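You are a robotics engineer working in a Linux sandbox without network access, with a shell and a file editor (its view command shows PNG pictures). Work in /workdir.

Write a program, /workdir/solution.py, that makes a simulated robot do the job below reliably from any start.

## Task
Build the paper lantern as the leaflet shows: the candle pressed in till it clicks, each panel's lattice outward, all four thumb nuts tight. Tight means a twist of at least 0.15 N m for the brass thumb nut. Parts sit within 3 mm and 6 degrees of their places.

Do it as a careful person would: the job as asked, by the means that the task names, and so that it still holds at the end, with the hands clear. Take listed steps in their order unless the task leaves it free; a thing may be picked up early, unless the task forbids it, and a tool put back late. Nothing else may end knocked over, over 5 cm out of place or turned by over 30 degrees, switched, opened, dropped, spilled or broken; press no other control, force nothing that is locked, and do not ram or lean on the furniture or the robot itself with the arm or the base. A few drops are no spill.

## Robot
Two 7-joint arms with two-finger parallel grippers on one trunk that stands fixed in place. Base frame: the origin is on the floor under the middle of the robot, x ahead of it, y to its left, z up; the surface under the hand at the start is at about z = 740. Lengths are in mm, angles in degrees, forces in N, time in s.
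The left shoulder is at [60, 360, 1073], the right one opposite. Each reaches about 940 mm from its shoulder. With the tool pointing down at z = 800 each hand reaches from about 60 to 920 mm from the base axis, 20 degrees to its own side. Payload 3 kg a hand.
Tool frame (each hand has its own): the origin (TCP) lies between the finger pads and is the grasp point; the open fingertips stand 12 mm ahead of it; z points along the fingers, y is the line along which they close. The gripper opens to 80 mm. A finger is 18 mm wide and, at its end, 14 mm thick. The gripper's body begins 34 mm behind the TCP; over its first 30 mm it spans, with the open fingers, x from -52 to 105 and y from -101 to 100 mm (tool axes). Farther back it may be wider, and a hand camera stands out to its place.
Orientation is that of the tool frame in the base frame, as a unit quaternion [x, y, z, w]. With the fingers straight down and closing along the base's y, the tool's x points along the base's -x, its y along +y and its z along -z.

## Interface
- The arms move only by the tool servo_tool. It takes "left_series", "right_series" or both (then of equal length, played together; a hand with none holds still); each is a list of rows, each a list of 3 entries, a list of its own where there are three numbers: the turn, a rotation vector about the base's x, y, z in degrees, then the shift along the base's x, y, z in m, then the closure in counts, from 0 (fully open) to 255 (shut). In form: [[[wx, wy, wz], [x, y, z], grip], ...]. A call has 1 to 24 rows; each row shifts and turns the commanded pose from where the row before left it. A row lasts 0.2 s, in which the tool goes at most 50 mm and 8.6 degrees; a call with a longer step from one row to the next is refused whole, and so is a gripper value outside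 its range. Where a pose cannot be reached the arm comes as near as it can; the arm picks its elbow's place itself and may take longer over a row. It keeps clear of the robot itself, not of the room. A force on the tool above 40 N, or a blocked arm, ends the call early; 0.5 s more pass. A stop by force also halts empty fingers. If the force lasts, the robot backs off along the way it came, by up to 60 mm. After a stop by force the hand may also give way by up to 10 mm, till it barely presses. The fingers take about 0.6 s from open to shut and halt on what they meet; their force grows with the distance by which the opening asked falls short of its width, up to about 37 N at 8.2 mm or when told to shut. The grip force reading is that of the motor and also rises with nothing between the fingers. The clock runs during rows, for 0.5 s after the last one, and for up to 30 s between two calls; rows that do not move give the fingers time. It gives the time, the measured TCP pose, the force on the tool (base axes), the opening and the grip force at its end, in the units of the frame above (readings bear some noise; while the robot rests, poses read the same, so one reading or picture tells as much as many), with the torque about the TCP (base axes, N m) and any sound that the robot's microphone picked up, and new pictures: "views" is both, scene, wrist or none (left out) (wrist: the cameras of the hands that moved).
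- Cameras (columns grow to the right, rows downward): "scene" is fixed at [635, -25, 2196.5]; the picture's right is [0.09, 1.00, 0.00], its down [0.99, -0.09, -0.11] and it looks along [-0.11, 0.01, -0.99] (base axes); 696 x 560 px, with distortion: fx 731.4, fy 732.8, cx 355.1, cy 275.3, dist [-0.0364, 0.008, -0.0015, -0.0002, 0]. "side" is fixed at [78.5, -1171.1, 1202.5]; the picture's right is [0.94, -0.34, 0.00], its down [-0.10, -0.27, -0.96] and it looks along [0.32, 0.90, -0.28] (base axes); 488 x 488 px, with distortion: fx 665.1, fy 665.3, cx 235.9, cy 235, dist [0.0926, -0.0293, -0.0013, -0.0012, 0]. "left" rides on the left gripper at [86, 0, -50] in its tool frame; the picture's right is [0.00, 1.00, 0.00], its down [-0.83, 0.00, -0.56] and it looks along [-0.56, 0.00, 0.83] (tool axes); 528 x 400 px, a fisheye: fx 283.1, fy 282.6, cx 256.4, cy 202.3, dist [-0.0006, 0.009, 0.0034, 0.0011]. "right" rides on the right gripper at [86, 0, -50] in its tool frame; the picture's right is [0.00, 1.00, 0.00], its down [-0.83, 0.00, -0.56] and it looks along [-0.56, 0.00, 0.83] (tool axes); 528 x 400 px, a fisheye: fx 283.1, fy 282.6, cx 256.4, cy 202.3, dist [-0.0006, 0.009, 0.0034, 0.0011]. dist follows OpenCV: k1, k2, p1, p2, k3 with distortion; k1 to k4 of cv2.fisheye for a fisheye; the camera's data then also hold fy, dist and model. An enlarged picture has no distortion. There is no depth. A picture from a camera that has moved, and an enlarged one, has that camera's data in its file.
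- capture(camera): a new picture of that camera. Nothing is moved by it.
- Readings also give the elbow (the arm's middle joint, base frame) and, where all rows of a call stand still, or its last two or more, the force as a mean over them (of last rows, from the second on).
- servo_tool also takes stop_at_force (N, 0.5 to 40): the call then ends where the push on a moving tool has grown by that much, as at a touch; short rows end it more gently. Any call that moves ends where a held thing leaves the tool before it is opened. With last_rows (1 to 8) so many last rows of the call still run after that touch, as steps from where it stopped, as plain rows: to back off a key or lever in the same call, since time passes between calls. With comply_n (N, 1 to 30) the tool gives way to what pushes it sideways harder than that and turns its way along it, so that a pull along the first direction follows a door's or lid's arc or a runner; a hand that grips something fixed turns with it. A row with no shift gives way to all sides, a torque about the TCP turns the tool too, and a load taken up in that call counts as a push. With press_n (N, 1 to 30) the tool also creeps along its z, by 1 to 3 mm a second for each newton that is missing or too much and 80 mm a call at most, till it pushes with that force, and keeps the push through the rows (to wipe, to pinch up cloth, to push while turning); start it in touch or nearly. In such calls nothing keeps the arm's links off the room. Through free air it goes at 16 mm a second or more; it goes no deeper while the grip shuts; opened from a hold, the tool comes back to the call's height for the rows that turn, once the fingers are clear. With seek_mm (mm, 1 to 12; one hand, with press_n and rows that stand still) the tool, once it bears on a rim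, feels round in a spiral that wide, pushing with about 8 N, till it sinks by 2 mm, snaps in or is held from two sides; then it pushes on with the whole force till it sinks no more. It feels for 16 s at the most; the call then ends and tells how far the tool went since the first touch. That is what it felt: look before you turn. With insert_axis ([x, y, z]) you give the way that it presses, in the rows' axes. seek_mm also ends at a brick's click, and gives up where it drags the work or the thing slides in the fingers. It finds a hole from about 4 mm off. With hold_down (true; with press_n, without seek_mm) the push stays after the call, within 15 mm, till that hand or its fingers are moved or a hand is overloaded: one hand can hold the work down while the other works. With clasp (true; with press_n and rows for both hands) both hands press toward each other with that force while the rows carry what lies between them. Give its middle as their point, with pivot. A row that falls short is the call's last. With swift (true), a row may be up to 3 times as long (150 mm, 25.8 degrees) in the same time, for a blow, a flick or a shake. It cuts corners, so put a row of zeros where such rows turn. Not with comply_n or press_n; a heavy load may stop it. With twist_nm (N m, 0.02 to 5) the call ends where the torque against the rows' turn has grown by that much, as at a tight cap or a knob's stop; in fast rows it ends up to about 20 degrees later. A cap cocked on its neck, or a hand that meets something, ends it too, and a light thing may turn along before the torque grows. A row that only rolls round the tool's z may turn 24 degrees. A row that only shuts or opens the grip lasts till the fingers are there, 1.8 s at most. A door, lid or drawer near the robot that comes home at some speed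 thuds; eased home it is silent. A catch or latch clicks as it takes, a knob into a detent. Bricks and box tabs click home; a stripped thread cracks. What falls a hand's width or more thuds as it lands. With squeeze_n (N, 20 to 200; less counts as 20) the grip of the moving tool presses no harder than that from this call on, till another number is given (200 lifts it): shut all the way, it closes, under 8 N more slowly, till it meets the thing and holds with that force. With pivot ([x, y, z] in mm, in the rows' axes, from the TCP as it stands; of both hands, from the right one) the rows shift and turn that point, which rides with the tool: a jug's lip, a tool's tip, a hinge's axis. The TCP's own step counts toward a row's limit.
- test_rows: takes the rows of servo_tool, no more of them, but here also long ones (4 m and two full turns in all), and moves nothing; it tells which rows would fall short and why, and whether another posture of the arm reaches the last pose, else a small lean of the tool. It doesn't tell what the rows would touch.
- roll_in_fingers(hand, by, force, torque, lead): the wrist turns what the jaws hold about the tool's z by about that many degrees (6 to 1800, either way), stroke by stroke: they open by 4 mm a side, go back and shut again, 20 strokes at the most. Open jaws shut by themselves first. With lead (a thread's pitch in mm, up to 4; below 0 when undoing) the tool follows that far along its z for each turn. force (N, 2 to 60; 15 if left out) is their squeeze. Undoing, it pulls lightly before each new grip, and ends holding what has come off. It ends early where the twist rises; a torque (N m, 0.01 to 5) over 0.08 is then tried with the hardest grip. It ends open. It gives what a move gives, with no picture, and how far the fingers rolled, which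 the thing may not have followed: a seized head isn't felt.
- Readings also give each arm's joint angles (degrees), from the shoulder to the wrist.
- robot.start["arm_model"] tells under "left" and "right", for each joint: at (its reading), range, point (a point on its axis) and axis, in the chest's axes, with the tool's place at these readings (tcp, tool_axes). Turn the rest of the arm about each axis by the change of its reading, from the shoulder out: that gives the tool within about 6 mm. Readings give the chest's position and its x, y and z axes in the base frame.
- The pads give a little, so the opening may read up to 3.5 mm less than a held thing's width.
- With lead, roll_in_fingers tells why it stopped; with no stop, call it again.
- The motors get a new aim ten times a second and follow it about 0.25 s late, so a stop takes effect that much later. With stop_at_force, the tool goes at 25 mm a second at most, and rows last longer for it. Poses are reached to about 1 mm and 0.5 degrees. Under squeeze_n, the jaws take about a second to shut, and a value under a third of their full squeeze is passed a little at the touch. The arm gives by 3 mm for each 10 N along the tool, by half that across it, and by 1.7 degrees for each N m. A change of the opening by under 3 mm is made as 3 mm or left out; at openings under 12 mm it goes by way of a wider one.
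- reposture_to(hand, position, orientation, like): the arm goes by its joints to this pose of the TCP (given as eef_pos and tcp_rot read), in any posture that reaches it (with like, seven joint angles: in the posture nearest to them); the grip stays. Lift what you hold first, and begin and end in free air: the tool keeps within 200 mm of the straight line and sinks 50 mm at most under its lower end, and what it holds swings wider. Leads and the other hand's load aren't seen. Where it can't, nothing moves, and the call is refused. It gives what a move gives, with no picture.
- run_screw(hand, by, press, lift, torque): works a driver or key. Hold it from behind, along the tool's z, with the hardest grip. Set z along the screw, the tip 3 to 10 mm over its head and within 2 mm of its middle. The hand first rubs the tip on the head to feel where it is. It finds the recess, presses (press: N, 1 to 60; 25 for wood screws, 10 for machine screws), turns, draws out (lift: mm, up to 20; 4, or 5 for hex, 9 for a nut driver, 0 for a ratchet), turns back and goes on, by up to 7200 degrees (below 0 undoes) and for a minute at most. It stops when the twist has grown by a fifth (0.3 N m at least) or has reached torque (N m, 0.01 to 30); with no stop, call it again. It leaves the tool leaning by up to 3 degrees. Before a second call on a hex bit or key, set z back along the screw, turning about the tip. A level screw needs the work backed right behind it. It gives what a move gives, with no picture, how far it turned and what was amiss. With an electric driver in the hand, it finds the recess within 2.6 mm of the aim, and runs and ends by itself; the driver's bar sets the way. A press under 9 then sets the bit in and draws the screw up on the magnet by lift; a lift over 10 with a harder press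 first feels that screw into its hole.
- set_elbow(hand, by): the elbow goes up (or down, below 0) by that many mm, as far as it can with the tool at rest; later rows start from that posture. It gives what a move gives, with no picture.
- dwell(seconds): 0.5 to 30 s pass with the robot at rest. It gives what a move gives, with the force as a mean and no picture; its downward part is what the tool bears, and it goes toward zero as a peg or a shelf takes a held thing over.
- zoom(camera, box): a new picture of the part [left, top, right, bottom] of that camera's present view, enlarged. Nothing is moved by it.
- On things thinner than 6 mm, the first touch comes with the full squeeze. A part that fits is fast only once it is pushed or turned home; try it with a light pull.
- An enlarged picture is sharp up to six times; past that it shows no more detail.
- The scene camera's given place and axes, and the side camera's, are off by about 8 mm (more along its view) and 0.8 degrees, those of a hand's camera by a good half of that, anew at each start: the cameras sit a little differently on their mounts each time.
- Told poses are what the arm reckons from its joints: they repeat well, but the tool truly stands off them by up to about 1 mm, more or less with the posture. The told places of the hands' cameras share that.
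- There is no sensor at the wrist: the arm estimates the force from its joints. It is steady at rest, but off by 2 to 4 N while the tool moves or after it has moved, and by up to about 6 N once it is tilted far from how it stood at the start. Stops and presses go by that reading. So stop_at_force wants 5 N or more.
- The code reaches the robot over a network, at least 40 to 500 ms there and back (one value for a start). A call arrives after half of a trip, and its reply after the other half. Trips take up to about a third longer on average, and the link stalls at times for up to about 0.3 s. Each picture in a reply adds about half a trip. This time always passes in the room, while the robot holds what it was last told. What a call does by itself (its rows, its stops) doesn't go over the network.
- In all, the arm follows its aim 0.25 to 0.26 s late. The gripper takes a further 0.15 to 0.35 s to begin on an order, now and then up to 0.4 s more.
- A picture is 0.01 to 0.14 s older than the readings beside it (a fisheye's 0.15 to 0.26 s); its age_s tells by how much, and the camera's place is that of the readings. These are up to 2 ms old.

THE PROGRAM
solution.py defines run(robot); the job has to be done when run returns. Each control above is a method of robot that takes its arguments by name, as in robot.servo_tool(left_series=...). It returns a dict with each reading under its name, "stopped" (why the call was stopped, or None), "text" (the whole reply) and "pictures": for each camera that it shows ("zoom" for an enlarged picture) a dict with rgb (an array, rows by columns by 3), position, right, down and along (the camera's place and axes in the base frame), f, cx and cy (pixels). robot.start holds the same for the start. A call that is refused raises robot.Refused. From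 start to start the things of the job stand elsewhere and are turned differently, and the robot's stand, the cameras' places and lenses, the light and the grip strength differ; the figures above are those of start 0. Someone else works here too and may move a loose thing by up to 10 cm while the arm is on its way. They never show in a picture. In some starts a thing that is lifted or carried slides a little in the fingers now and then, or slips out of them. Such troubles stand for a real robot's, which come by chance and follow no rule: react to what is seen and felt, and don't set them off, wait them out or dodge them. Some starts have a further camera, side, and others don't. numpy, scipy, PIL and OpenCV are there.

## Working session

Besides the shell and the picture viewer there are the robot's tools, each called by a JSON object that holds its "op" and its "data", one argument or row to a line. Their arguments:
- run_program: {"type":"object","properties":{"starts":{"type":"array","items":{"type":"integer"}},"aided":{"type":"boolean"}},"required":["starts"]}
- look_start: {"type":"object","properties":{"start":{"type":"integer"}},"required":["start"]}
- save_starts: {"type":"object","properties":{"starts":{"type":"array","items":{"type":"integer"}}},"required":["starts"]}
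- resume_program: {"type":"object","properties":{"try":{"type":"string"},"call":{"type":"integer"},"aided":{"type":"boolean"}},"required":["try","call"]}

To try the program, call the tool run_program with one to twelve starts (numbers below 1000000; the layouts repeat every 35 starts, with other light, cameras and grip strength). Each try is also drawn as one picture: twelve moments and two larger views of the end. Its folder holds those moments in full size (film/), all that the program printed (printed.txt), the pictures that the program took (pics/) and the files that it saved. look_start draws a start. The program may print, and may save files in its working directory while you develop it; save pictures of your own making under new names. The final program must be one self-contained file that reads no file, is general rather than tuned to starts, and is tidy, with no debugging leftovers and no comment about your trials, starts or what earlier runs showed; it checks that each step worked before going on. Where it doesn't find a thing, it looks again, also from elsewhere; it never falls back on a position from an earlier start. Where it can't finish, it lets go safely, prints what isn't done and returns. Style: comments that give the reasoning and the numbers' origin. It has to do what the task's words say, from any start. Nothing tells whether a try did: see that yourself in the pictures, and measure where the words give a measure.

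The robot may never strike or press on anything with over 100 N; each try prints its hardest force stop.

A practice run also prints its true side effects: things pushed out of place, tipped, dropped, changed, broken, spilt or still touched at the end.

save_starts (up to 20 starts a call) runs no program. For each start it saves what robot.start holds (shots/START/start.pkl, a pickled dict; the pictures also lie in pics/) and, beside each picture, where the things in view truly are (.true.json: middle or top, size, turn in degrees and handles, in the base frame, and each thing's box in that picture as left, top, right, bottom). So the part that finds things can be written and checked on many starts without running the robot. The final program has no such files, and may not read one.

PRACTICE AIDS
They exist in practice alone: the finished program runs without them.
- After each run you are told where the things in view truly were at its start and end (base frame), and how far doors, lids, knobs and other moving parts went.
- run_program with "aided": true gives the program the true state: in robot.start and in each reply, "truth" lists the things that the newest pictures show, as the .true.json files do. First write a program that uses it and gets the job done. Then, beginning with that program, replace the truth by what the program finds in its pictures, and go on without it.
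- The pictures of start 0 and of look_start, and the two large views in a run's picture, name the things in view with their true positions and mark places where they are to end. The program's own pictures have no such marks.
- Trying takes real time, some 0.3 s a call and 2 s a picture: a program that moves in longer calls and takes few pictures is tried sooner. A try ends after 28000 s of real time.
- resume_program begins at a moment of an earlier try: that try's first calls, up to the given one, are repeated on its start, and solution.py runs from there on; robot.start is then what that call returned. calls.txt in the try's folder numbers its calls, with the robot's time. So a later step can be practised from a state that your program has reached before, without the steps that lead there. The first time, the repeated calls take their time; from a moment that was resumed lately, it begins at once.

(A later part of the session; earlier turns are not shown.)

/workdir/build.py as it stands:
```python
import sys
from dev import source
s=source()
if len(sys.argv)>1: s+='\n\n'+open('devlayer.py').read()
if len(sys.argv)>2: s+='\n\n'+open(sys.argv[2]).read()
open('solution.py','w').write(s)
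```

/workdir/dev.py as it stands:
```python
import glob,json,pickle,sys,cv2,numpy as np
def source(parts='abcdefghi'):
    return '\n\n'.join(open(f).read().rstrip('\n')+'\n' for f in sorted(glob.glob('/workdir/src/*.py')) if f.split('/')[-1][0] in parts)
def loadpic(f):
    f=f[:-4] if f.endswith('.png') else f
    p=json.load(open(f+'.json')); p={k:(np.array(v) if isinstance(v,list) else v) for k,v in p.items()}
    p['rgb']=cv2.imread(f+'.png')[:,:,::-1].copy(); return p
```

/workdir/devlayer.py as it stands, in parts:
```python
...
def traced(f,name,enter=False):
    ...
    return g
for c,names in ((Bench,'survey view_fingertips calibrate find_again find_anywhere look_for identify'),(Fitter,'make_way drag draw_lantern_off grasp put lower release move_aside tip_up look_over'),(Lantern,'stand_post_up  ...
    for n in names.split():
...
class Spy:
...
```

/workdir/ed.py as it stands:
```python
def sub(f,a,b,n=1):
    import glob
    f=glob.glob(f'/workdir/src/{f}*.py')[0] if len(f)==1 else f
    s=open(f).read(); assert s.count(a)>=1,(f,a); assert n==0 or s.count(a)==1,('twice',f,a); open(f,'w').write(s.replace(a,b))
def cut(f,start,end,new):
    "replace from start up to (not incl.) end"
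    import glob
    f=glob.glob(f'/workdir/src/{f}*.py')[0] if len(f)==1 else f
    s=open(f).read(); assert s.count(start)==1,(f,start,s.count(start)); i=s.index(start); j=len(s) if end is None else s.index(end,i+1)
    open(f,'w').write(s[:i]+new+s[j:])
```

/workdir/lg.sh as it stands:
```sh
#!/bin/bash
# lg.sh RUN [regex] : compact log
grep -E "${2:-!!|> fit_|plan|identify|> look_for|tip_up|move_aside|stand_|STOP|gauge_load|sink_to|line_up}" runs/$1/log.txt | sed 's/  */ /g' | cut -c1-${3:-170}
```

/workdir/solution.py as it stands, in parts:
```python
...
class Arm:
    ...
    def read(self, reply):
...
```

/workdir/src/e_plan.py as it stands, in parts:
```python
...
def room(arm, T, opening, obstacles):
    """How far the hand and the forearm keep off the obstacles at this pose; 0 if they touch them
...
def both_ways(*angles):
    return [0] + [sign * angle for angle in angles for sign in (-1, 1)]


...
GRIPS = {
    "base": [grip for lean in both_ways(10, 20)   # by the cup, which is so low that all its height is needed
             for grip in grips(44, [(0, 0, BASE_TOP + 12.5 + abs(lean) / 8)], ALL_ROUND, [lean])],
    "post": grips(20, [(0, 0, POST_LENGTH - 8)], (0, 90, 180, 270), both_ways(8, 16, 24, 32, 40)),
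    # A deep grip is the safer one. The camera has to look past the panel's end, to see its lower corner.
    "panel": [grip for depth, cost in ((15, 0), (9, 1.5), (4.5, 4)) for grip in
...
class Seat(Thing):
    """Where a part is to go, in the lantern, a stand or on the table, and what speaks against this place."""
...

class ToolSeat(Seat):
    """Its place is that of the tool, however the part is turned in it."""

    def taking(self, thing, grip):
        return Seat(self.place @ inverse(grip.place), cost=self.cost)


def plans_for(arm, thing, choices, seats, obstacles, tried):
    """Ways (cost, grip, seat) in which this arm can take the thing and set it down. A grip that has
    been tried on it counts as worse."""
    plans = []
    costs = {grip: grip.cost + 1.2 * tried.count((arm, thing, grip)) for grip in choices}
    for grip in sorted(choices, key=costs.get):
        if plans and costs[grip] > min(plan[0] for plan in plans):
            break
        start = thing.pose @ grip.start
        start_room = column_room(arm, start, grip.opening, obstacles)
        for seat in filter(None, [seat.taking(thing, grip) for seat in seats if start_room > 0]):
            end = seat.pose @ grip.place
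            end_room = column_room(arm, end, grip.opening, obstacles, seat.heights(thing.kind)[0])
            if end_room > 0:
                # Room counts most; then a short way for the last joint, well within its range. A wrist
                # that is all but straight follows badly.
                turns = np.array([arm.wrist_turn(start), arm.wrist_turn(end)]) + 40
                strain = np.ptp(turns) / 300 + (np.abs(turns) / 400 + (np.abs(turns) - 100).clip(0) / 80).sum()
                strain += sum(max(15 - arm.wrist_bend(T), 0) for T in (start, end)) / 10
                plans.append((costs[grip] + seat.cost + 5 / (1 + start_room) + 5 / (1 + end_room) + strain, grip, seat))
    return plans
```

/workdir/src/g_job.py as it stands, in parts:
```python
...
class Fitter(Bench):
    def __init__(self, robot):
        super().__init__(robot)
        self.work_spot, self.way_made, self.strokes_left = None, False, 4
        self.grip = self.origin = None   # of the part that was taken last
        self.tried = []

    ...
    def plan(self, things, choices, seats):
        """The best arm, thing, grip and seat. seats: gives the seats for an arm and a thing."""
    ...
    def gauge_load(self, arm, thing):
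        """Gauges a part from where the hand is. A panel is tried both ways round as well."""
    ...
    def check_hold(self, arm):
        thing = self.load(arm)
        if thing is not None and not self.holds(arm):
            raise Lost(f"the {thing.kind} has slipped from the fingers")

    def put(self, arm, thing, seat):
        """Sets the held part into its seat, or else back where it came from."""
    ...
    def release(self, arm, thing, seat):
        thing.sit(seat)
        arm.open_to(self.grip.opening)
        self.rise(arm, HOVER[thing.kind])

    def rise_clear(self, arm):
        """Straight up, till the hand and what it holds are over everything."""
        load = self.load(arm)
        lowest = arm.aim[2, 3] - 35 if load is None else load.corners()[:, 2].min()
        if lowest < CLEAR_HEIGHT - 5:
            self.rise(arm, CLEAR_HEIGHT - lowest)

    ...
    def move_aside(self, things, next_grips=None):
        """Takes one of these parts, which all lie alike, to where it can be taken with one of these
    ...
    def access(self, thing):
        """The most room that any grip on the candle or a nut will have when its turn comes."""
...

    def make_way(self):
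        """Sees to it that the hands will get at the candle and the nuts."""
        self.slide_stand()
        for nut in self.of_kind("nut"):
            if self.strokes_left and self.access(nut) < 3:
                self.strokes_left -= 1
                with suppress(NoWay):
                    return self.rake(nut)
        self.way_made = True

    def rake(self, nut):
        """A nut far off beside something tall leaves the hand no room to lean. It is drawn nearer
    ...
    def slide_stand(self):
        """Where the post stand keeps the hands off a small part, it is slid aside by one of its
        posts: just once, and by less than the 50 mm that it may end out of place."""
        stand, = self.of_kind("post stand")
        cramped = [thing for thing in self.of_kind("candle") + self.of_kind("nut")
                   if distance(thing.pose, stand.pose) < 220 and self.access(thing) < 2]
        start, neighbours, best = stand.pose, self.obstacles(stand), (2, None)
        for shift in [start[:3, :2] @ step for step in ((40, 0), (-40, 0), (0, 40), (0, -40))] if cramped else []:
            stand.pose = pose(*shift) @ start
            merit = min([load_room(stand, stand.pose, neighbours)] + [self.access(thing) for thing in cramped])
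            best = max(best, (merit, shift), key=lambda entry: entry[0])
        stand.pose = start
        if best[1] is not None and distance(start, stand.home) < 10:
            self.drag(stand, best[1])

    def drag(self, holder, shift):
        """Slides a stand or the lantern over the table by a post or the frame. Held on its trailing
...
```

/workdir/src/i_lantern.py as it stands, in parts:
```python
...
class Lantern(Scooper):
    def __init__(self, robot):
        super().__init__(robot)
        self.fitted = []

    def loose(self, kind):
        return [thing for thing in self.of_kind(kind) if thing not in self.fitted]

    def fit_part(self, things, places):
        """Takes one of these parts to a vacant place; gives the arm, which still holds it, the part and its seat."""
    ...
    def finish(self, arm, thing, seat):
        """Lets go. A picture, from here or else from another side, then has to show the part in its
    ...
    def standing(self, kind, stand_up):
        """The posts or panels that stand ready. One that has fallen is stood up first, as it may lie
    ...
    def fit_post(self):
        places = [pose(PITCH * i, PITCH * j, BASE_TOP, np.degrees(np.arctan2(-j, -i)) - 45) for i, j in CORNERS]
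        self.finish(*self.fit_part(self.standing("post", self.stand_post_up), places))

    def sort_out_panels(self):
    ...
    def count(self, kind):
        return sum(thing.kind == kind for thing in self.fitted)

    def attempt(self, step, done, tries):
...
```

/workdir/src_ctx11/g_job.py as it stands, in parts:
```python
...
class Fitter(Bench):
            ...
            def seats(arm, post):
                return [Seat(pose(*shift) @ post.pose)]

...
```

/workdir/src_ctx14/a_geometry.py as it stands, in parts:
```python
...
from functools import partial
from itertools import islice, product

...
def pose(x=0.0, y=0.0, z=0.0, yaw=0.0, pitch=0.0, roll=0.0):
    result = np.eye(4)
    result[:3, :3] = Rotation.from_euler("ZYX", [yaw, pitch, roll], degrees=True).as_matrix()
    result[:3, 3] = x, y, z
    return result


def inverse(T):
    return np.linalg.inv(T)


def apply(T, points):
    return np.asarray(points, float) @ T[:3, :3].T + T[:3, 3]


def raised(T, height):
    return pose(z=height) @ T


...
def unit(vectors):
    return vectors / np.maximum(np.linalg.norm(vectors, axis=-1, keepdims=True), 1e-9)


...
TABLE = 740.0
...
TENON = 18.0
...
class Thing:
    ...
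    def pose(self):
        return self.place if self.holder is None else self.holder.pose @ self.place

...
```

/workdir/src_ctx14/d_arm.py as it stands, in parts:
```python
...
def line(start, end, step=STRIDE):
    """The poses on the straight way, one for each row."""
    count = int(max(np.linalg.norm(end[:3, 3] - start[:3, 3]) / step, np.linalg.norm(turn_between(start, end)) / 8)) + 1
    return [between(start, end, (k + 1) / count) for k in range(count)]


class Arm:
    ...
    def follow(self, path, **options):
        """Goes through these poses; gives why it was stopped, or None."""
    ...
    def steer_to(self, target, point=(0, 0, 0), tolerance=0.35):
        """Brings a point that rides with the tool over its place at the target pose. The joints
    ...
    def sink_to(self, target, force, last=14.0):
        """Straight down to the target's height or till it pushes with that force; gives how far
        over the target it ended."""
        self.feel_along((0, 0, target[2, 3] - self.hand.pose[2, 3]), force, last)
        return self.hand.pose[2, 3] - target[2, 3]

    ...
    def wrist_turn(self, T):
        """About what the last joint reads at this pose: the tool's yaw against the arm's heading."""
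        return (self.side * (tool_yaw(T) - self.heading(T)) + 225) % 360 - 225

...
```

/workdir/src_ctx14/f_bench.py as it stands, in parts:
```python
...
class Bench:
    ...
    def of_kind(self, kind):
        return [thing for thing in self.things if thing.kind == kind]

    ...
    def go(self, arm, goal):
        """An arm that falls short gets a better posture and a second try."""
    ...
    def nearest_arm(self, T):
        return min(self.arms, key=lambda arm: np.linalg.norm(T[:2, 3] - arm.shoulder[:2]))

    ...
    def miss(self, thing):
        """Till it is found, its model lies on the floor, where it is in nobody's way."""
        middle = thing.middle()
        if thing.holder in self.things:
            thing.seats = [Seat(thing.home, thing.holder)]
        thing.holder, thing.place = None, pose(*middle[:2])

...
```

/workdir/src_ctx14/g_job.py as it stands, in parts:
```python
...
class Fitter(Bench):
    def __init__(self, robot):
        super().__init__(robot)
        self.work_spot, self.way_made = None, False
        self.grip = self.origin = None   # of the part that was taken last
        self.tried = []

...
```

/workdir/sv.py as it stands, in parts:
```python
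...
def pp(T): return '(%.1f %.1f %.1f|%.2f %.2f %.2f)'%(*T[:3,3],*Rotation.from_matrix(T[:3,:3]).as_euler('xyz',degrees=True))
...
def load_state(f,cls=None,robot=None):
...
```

```bash
cd /workdir && cat > /tmp/t.py <<'E'
import sys; sys.path.insert(0,'/workdir')
from sv import *
b=load_state('runs/058_start108/step42.pkl')
for t in b.things:
    if t.holder is None: print(t.kind,t.pose[:2,3].round(),end='; ')
for a in b.arms: a.would_follow=lambda *x:True
b.use=lambda a:a
def take(things,ch,seats):
    for s in seats(): print(pp(s.place),round(s.cost,2))
    r=b.plan(things,ch,seats); print('PLAN',r[0].name,pp(r[1].pose),pp(r[2].place),pp(r[3].pose),r[0].wrist_turn(r[3].pose@r[2].place)); raise SystemExit
b.take=take
t=time.time(); A=[b.access(n) for n in b.of_kind('nut')]; print(A,time.time()-t)
b.rake(b.of_kind('nut')[int(np.argmin(A))])
E
python3 /tmp/t.py; grep -n "make_way" runs/058_start108/log.txt | head -3
```

```text
base [718. -70.]; post stand [ 695. -253.]; panel stand [705. 136.]; frame [566. 320.]; candle [ 710. -422.]; nut [463. -83.]; nut [ 580. -191.]; nut [ 803. -246.]; nut [ 919. -244.]; [np.float64(191.61997469841097), np.float64(68.37924639564866), np.float64(18.359757782484905), np.float64(0.7235292589399478)] 8.781617403030396
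35:  42     76 > make_way Traceback (most recent call last):
  File "/tmp/t.py", line 13, in <module>
    b.rake(b.of_kind('nut')[int(np.argmin(A))])
    ~~~~~~^^^^^^^^^^^^^^^^^^^^^^^^^^^^^^^^^^^^^
  File "<string>", line 2172, in rake
  File "/tmp/t.py", line 10, in take
    r=b.plan(things,ch,seats); print('PLAN',r[0].name,pp(r[1].pose),pp(r[2].place),pp(r[3].pose),r[0].wrist_turn(r[3].pose@r[2].place)); raise SystemExit
  File "<string>", line 1689, in plan
tw.NoWay: no grip takes the post to its place
```

```bash
cd /workdir && ls runs/058_start108/step* | sort -V | tr '\n' ' '; grep -n "> fit_post\|> fit_panel" runs/058_start108/log.txt | head -6; cat > /tmp/t.py <<'E'
import sys; sys.path.insert(0,'/workdir')
from sv import *
b=load_state('runs/058_start108/step166.pkl')
for t in b.things:
    if t.holder is None: print(t.kind,t.pose[:2,3].round(),end='; ')
n=max(b.of_kind('nut'),key=lambda n:n.pose[0,3]); s=n.pose; print()
for turn in (0,12,24,36):
    r=[]
    for L in (20,40,60,80,100):
        n.pose=pose(*s[:3,3],8+turn)@pose(-L); r.append(round(float(b.access(n)),1))
    print(turn,r)
C=b.clutter; C=C[(abs(C[:,0]-930)<60)&(abs(C[:,1]+200)<40)&(C[:,2]==750)]; print(C[:,:2])
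E
python3 /tmp/t.py
```

```text
runs/058_start108/step42.pkl runs/058_start108/step104.pkl runs/058_start108/step139.pkl runs/058_start108/step166.pkl runs/058_start108/step189.pkl runs/058_start108/step225.pkl runs/058_start108/step258.pkl runs/058_start108/step291.pkl runs/058_start108/step322.pkl runs/058_start108/step365.pkl runs/058_start108/step394.pkl runs/058_start108/step414.pkl runs/058_start108/step474.pkl runs/058_start108/step537.pkl runs/058_start108/step602.pkl 114: 139    305 > fit_post 
143: 166    348 > fit_post 
177: 189    382 > fit_post 
212: 225    431 > fit_post 
249: 258    485 > fit_panel 
283: 291    541 > fit_panel 
base [445.  49.]; post stand [ 696. -252.]; panel stand [705. 136.]; frame [566. 320.]; nut [ 320. -155.]; nut [ 580. -191.]; nut [ 803. -246.]; nut [ 919. -244.]; 
0 [11.2, 26.1, 18.3, 19.5, 20.4]
12 [13.3, 29.0, 23.2, 19.6, 21.0]
24 [13.9, 33.3, 30.0, 27.6, 29.7]
36 [12.9, 32.1, 37.5, 35.3, 42.0]
[[ 875. -185.]
 [ 890. -200.]
 [ 890. -185.]
 [ 905. -200.]
 [ 920. -200.]
 [ 935. -200.]
 [ 950. -200.]
 [ 965. -200.]
 [ 980. -200.]]
```

```bash
cd /workdir && python3 - <<'E'
from ed import *
cut('e','class ToolSeat(Seat):','def plans_for(','')
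cut('g','    def make_way(self):','        """Where the post stand keeps','''    def rake(self, nut, post):
        """A nut far off beside something tall leaves the hand no room to lean. It is drawn 50 mm nearer
        with a post, whose slant of 40 degrees keeps it from tipping. The post's tip stays 3 mm over
        the table, and is 34 mm from the nut's middle when they meet."""
        heading, around, seats = self.nearest_arm(nut.pose).heading(nut.pose), self.obstacles(nut), []
        for turn in both_ways(12, 24, 36):
            track = pose(*nut.pose[:2, 3], TABLE, heading + turn)
            gap = cdist([apply(track, (x, 0, 0))[:2] for x in range(-50, 45, 5)], around[:, :2]).min() - 16
            seats += [Seat(track @ pose(44, 0, 7, pitch=-40) @ pose(z=TENON, yaw=yaw), cost=15 / (1 + gap))
                      for yaw in (0, 90, 180, 270) if gap > 0]
        arm, _, seat = self.take([post], GRIPS["post"], lambda *_: seats)
        self.go(arm, raised(seat.pose @ inverse(post.place), 44))
        self.gauge_load(arm, post)
        start, shift = seat.pose @ inverse(post.place), 60 * unit(seat.pose[:3, 2] * (1, 1, 0))
        arm.steer_to(raised(start, 25), post.place[:3, 3], 1.2)
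        self.miss(nut)
        if arm.sink_to(start, 6) < 4:
            obstacles, stroke = self.obstacles(post), line(arm.aim, pose(*shift) @ arm.aim, 5)
            arm.follow(list(takewhile(lambda T: room(arm, T, arm.opening, obstacles) > 0, stroke)), stop_at_force=12)
        self.check_hold(arm)
        self.rise_clear(arm)
        self.put(arm, post, self.origin)
        self.release(arm, post, self.origin)

    def make_way(self):
''')
sub('g','''            self.drag(stand, best[1])
''','''            self.drag(stand, best[1])
        self.way_made = True
''')
sub('g','''        self.work_spot, self.way_made, self.strokes_left = None, False, 4
''','''        self.work_spot, self.way_made = None, False
''')
sub('i','''        self.fitted = []
''','''        self.fitted, self.strokes_left = [], 4
''')
sub('i','''        self.finish(*self.fit_part(self.standing("post", self.stand_post_up), places))
''','''        posts = self.standing("post", self.stand_post_up)
        for nut in self.of_kind("nut") if len(self.loose("post")) == 1 else []:   # with the stand empty, there is most room
            if self.strokes_left and self.access(nut) < 3:
                self.strokes_left -= 1
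                with suppress(NoWay):
                    self.rake(nut, *posts)
                    raise Detour
        self.finish(*self.fit_part(posts, places))
''')
sub('a','import islice, product','import islice, product, takewhile')
E
head -20 src/a_geometry.py; ./go.sh 058_start108/step225 post 4 && cat > /tmp/e.py <<'E'
Fitter.rake=traced(Fitter.rake,'rake',True)
def run(robot):
    b=load_state('/workdir/runs/058_start108/step225.pkl',Spy(robot)); ST['job']=b
    try:
        b.attempt(b.fit_post,lambda:b.count('post')>=4,4)
        n=max(b.of_kind('nut'),key=lambda n:n.pose[0,3]); print(pp(n.pose),b.access(n))
        b.move_aside([n])
    except Exception: print(traceback.format_exc()[-500:])
    print(b.count('post'),ST['calls'])
E
cat x_resume.py /tmp/e.py > /tmp/x.py && python3 build.py dev /tmp/x.py && cat > /tmp/t.py <<'E'
import sys; sys.path.insert(0,'/workdir')
from sv import *
b=load_state('runs/058_start108/step225.pkl')
for a in b.arms: a.would_follow=lambda *x:True
b.use=lambda a:a
def take(things,ch,seats):
    for s in seats()[::4]: print(pp(s.place),round(s.cost,2))
    r=b.plan(things,ch,seats); print('PLAN',r[0].name,pp(r[1].pose),pp(r[2].place),pp(r[3].pose),r[0].wrist_turn(r[3].pose@r[2].place)); raise SystemExit
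b.take=take
b.fit_post()
E
python3 /tmp/t.py
```

```text
"""Builds the paper lantern: candle, four posts, four panels, top frame, four thumb nuts.

The program keeps a model of every part (a few convex solids each). The hand cameras find the
parts by matching that model to their pictures, first coarsely by colour, then by edges. The same
model serves to choose grips that the arm can reach and that keep the hand off everything else.
Lengths are in mm, angles in degrees, forces in N; a pose is a 4 x 4 matrix.
"""
from contextlib import contextmanager, suppress
from functools import partial
from itertools import islice, product, takewhile

import cv2
import numpy as np
from scipy import ndimage
from scipy.spatial.distance import cdist
from scipy.spatial.transform import Rotation

# ---------------------------------------------------------------------------------------------
# Poses
# ---------------------------------------------------------------------------------------------
(951.6 -239.2 760.8|0.00 -40.00 7.72) 0.63
(951.8 -246.0 760.8|-0.00 -40.00 -4.28) 0.57
(950.0 -232.6 760.8|-0.00 -40.00 19.72) 0.94
(950.6 -252.6 760.8|0.00 -40.00 -16.28) 0.81
(947.0 -226.5 760.8|0.00 -40.00 31.72) 1.93
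(948.0 -258.9 760.8|0.00 -40.00 -28.28) 1.59
PLAN right (657.5 -269.7 768.0|-0.17 0.06 -109.53) (0.0 0.0 122.0|180.00 0.00 -0.00) (951.8 -246.0 760.8|40.00 0.00 -94.28) -77.33379523547791
```

{"op": "resume_program", "data": {
  "try": "058_start108",
  "call": 225
}}

```text
start 108: the program ran to its end; ended at 600 s after 87 calls; force stops 0; side effects: none; picture: runs/065_start108/film.png
truly, at the start (base frame, mm): lantern base middle [717.0, -70.0, 760.0], turned -6.0 degrees; lantern post middle [677.0, -214.0, 835.0], turned -19.0 degrees; paper panel middle [643.0, 137.0, 812.0], turned -90.0 degrees; lantern post middle [657.0, -271.0, 835.0], turned -109.0 degrees; paper panel middle [687.0, 137.0, 812.0], turned -90.0 degrees; lantern post middle [714.0, -290.0, 835.0], turned 71.0 degrees; paper panel middle [723.0, 137.0, 812.0], turned -90.0 degrees; lantern post middle [734.0, -234.0, 835.0], turned 161.0 degrees; paper panel middle [767.0, 138.0, 812.0], turned -90.0 degrees; lantern top frame middle [567.0, 322.0, 747.0], turned 172.0 degrees; candle middle [738.0, -418.0, 758.0], turned 5.0 degrees; brass thumb nut middle [921.0, -242.0, 748.0], turned 136.0 degrees; brass thumb nut middle [462.0, -82.0, 748.0], turned -16.0 degrees; brass thumb nut middle [804.0, -245.0, 748.0], turned -56.0 degrees; brass thumb nut middle [581.0, -190.0, 748.0], turned 74.0 degrees; post stand middle [696.0, -252.0, 754.0], turned -109.0 degrees
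truly, at the end (base frame, mm): lantern base middle [444.0, 49.0, 760.0], turned -39.0 degrees; lantern post middle [360.0, 41.0, 837.0], turned -39.0 degrees; paper panel middle [643.0, 137.0, 812.0], turned -90.0 degrees; lantern post middle [453.0, -35.0, 837.0], turned 51.0 degrees; paper panel middle [687.0, 137.0, 812.0], turned -90.0 degrees; lantern post middle [436.0, 134.0, 837.0], turned -129.0 degrees; paper panel middle [723.0, 137.0, 812.0], turned -90.0 degrees; lantern post middle [529.0, 58.0, 837.0], turned 140.0 degrees; paper panel middle [767.0, 138.0, 812.0], turned -90.0 degrees; lantern top frame middle [567.0, 322.0, 747.0], turned 172.0 degrees; candle middle [444.0, 49.0, 800.0], turned -24.0 degrees; brass thumb nut middle [689.0, -470.0, 748.0], turned 111.0 degrees; brass thumb nut middle [319.0, -155.0, 748.0], turned -29.0 degrees; brass thumb nut middle [804.0, -245.0, 748.0], turned -56.0 degrees; brass thumb nut middle [581.0, -190.0, 748.0], turned 74.0 degrees; post stand middle [696.0, -252.0, 754.0], turned -109.0 degrees
(871.9 -236.0 740.0|-146.6 0.0 0.0) 19.41974844417889
4 87
```

```bash
cd /workdir; ./lg.sh 065_start108 "rake|!!|STOP|touch|sink_to|look_for|hunt|plan|> fit_|move_aside" 150 | head -30
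```

```text
 0 0 > fit_post 
 0 0 > rake nut(919.5 -243.5 740.0|-6.5 0.0 0.0) post(657.5 -269.7 768.0|-109.5 0.1 -0.2)
 1 0 plan => right post(657.5 -269.7 768.0|-109.5 0.1 -0.2) grip(0.0 0.0 122.0|-0.0 0.0 180.0)c0.0 seat(951.8 -246.0 760.8|-94.3 0.0 40.0)
 14 462 sink_to right (873.6 -238.7 854.4|-94.3 -0.0 -140.0) 6 => -0.42
 21 477 sink_to right (658.7 -270.2 914.7|-109.5 0.2 180.0) 6 => -0.59
 29 487 touch stopped in row 12 F [0.9, 1.1, 1.6] T [-0.16, 0.21, -0.02] o 20.1
 29 487 sink_to right (658.4 -270.2 886.1|-109.5 0.3 179.9) 6 => 3.95
 32 492 > look_for nut(919.5 -243.5 0.0|0.0 0.0 0.0)
 38 501 hunt nut(872.4 -236.3 740.1|-147.8 0.6 -0.2) (0.0 0.0 0.0|0.0 0.0 0.0) True => 2.85
 38 501 hunt nut(872.8 -236.6 757.0|69.3 0.0 180.0) (0.0 0.0 0.0|0.0 0.0 180.0) True => 2.89
 38 501 hunt nut(880.3 -240.8 752.2|-92.5 89.2 113.2) (0.0 0.0 0.0|0.0 90.0 0.0) True => 2.83
 44 517 hunt nut(872.9 -235.8 740.0|-145.4 0.0 0.0) (0.0 0.0 0.0|0.0 0.0 0.0) False => 2.92
 44 517 hunt nut(872.6 -235.7 757.0|-1.5 0.0 180.0) (0.0 0.0 0.0|0.0 0.0 180.0) False => 2.91
 44 517 hunt nut(879.2 -242.5 752.1|133.9 90.0 0.0) (0.0 0.0 0.0|0.0 90.0 0.0) False => 2.92
 44 517 look_for => True
 44 517 > fit_post 
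 45 517 plan => right post(658.1 -269.8 768.0|-110.7 0.0 -0.3) grip(0.0 0.0 122.0|-90.0 0.0 180.0)c0.0 seat(453.6 -35.0 770.0|50.7 0.0 0.0)
 60 557 sink_to right (455.8 -37.1 918.1|-39.3 1.5 179.9) 6 => -0.82
 67 566 touch stopped in row 11 F [0.2, -0.3, 1.2] T [-0.07, 0.01, 0.0] o 20.1
 67 566 sink_to right (456.2 -36.9 889.0|-39.0 1.7 179.9) 6 => 3.66
 72 573 > move_aside 
 73 573 plan => right nut(871.9 -236.0 740.0|-146.6 0.0 0.0) grip(0.0 0.0 16.0|15.0 30.0 180.0)c3.8 seat(690.0 -470.0 740.0|-165.2 0.0 0.0)
 85 597 touch stopped in row 12 F [-0.7, 0.2, 2.0] T [-0.04, 0.0, 0.15] o 23.1
 85 597 sink_to right (688.5 -470.9 752.0|-150.2 30.0 180.0) 6 => 3.82
```

View /workdir/runs/065_start108/film.png

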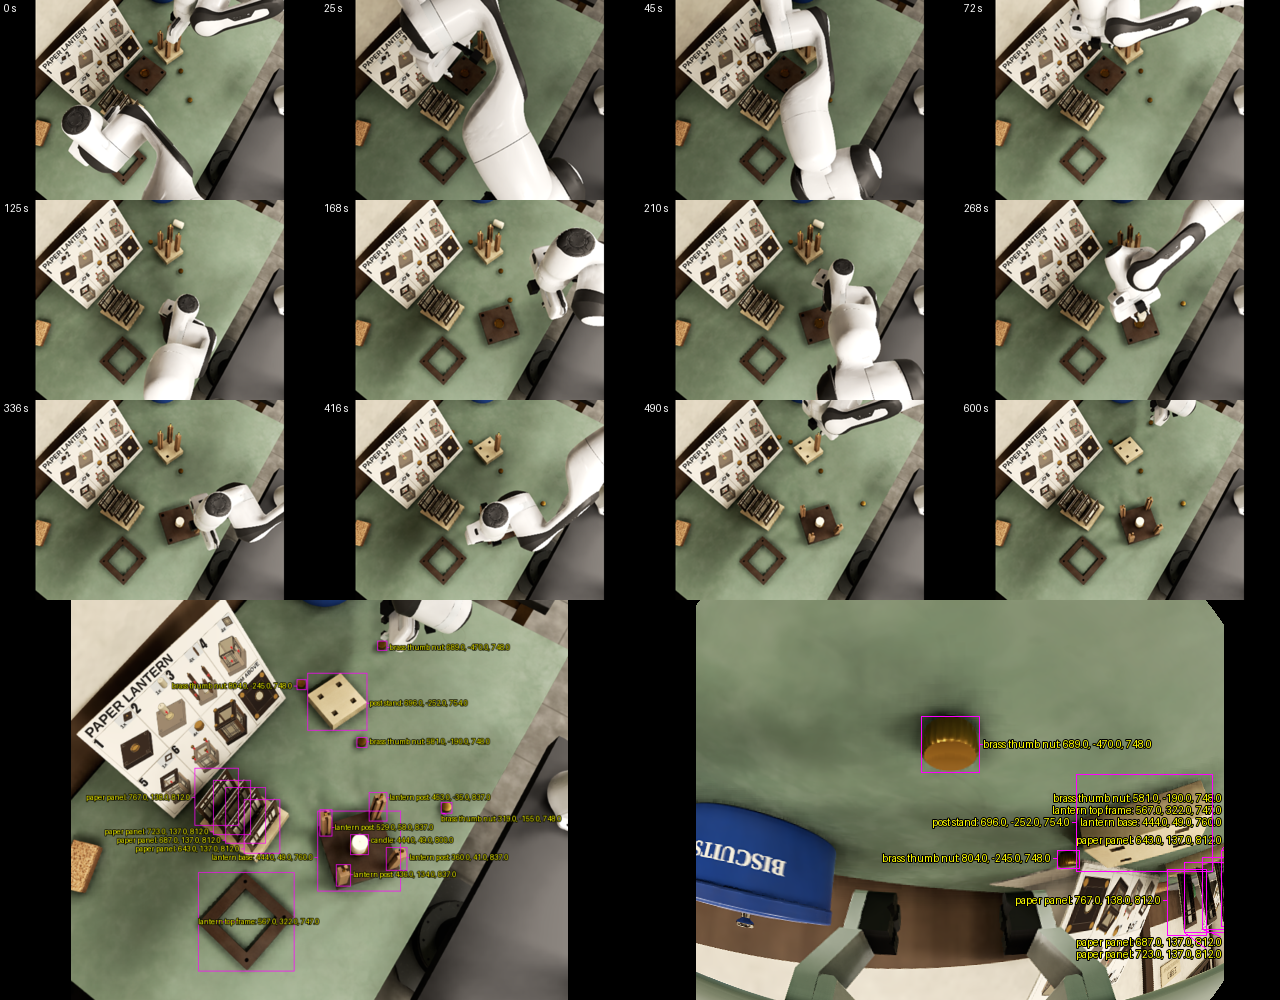

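```bash
cd /workdir && python3 - <<'E'
from ed import *
sub('/workdir/devlayer.py',"'make_way drag","'make_way rake square_up drag")
sub('/workdir/devlayer.py',"'stand_post_up","'straighten stand_post_up")
E
python3 build.py dev && python3 -c "import ast;ast.parse(open('solution.py').read())" && rm -rf src_ctx15 && cp -r src src_ctx15
```

```text
(no output)
```

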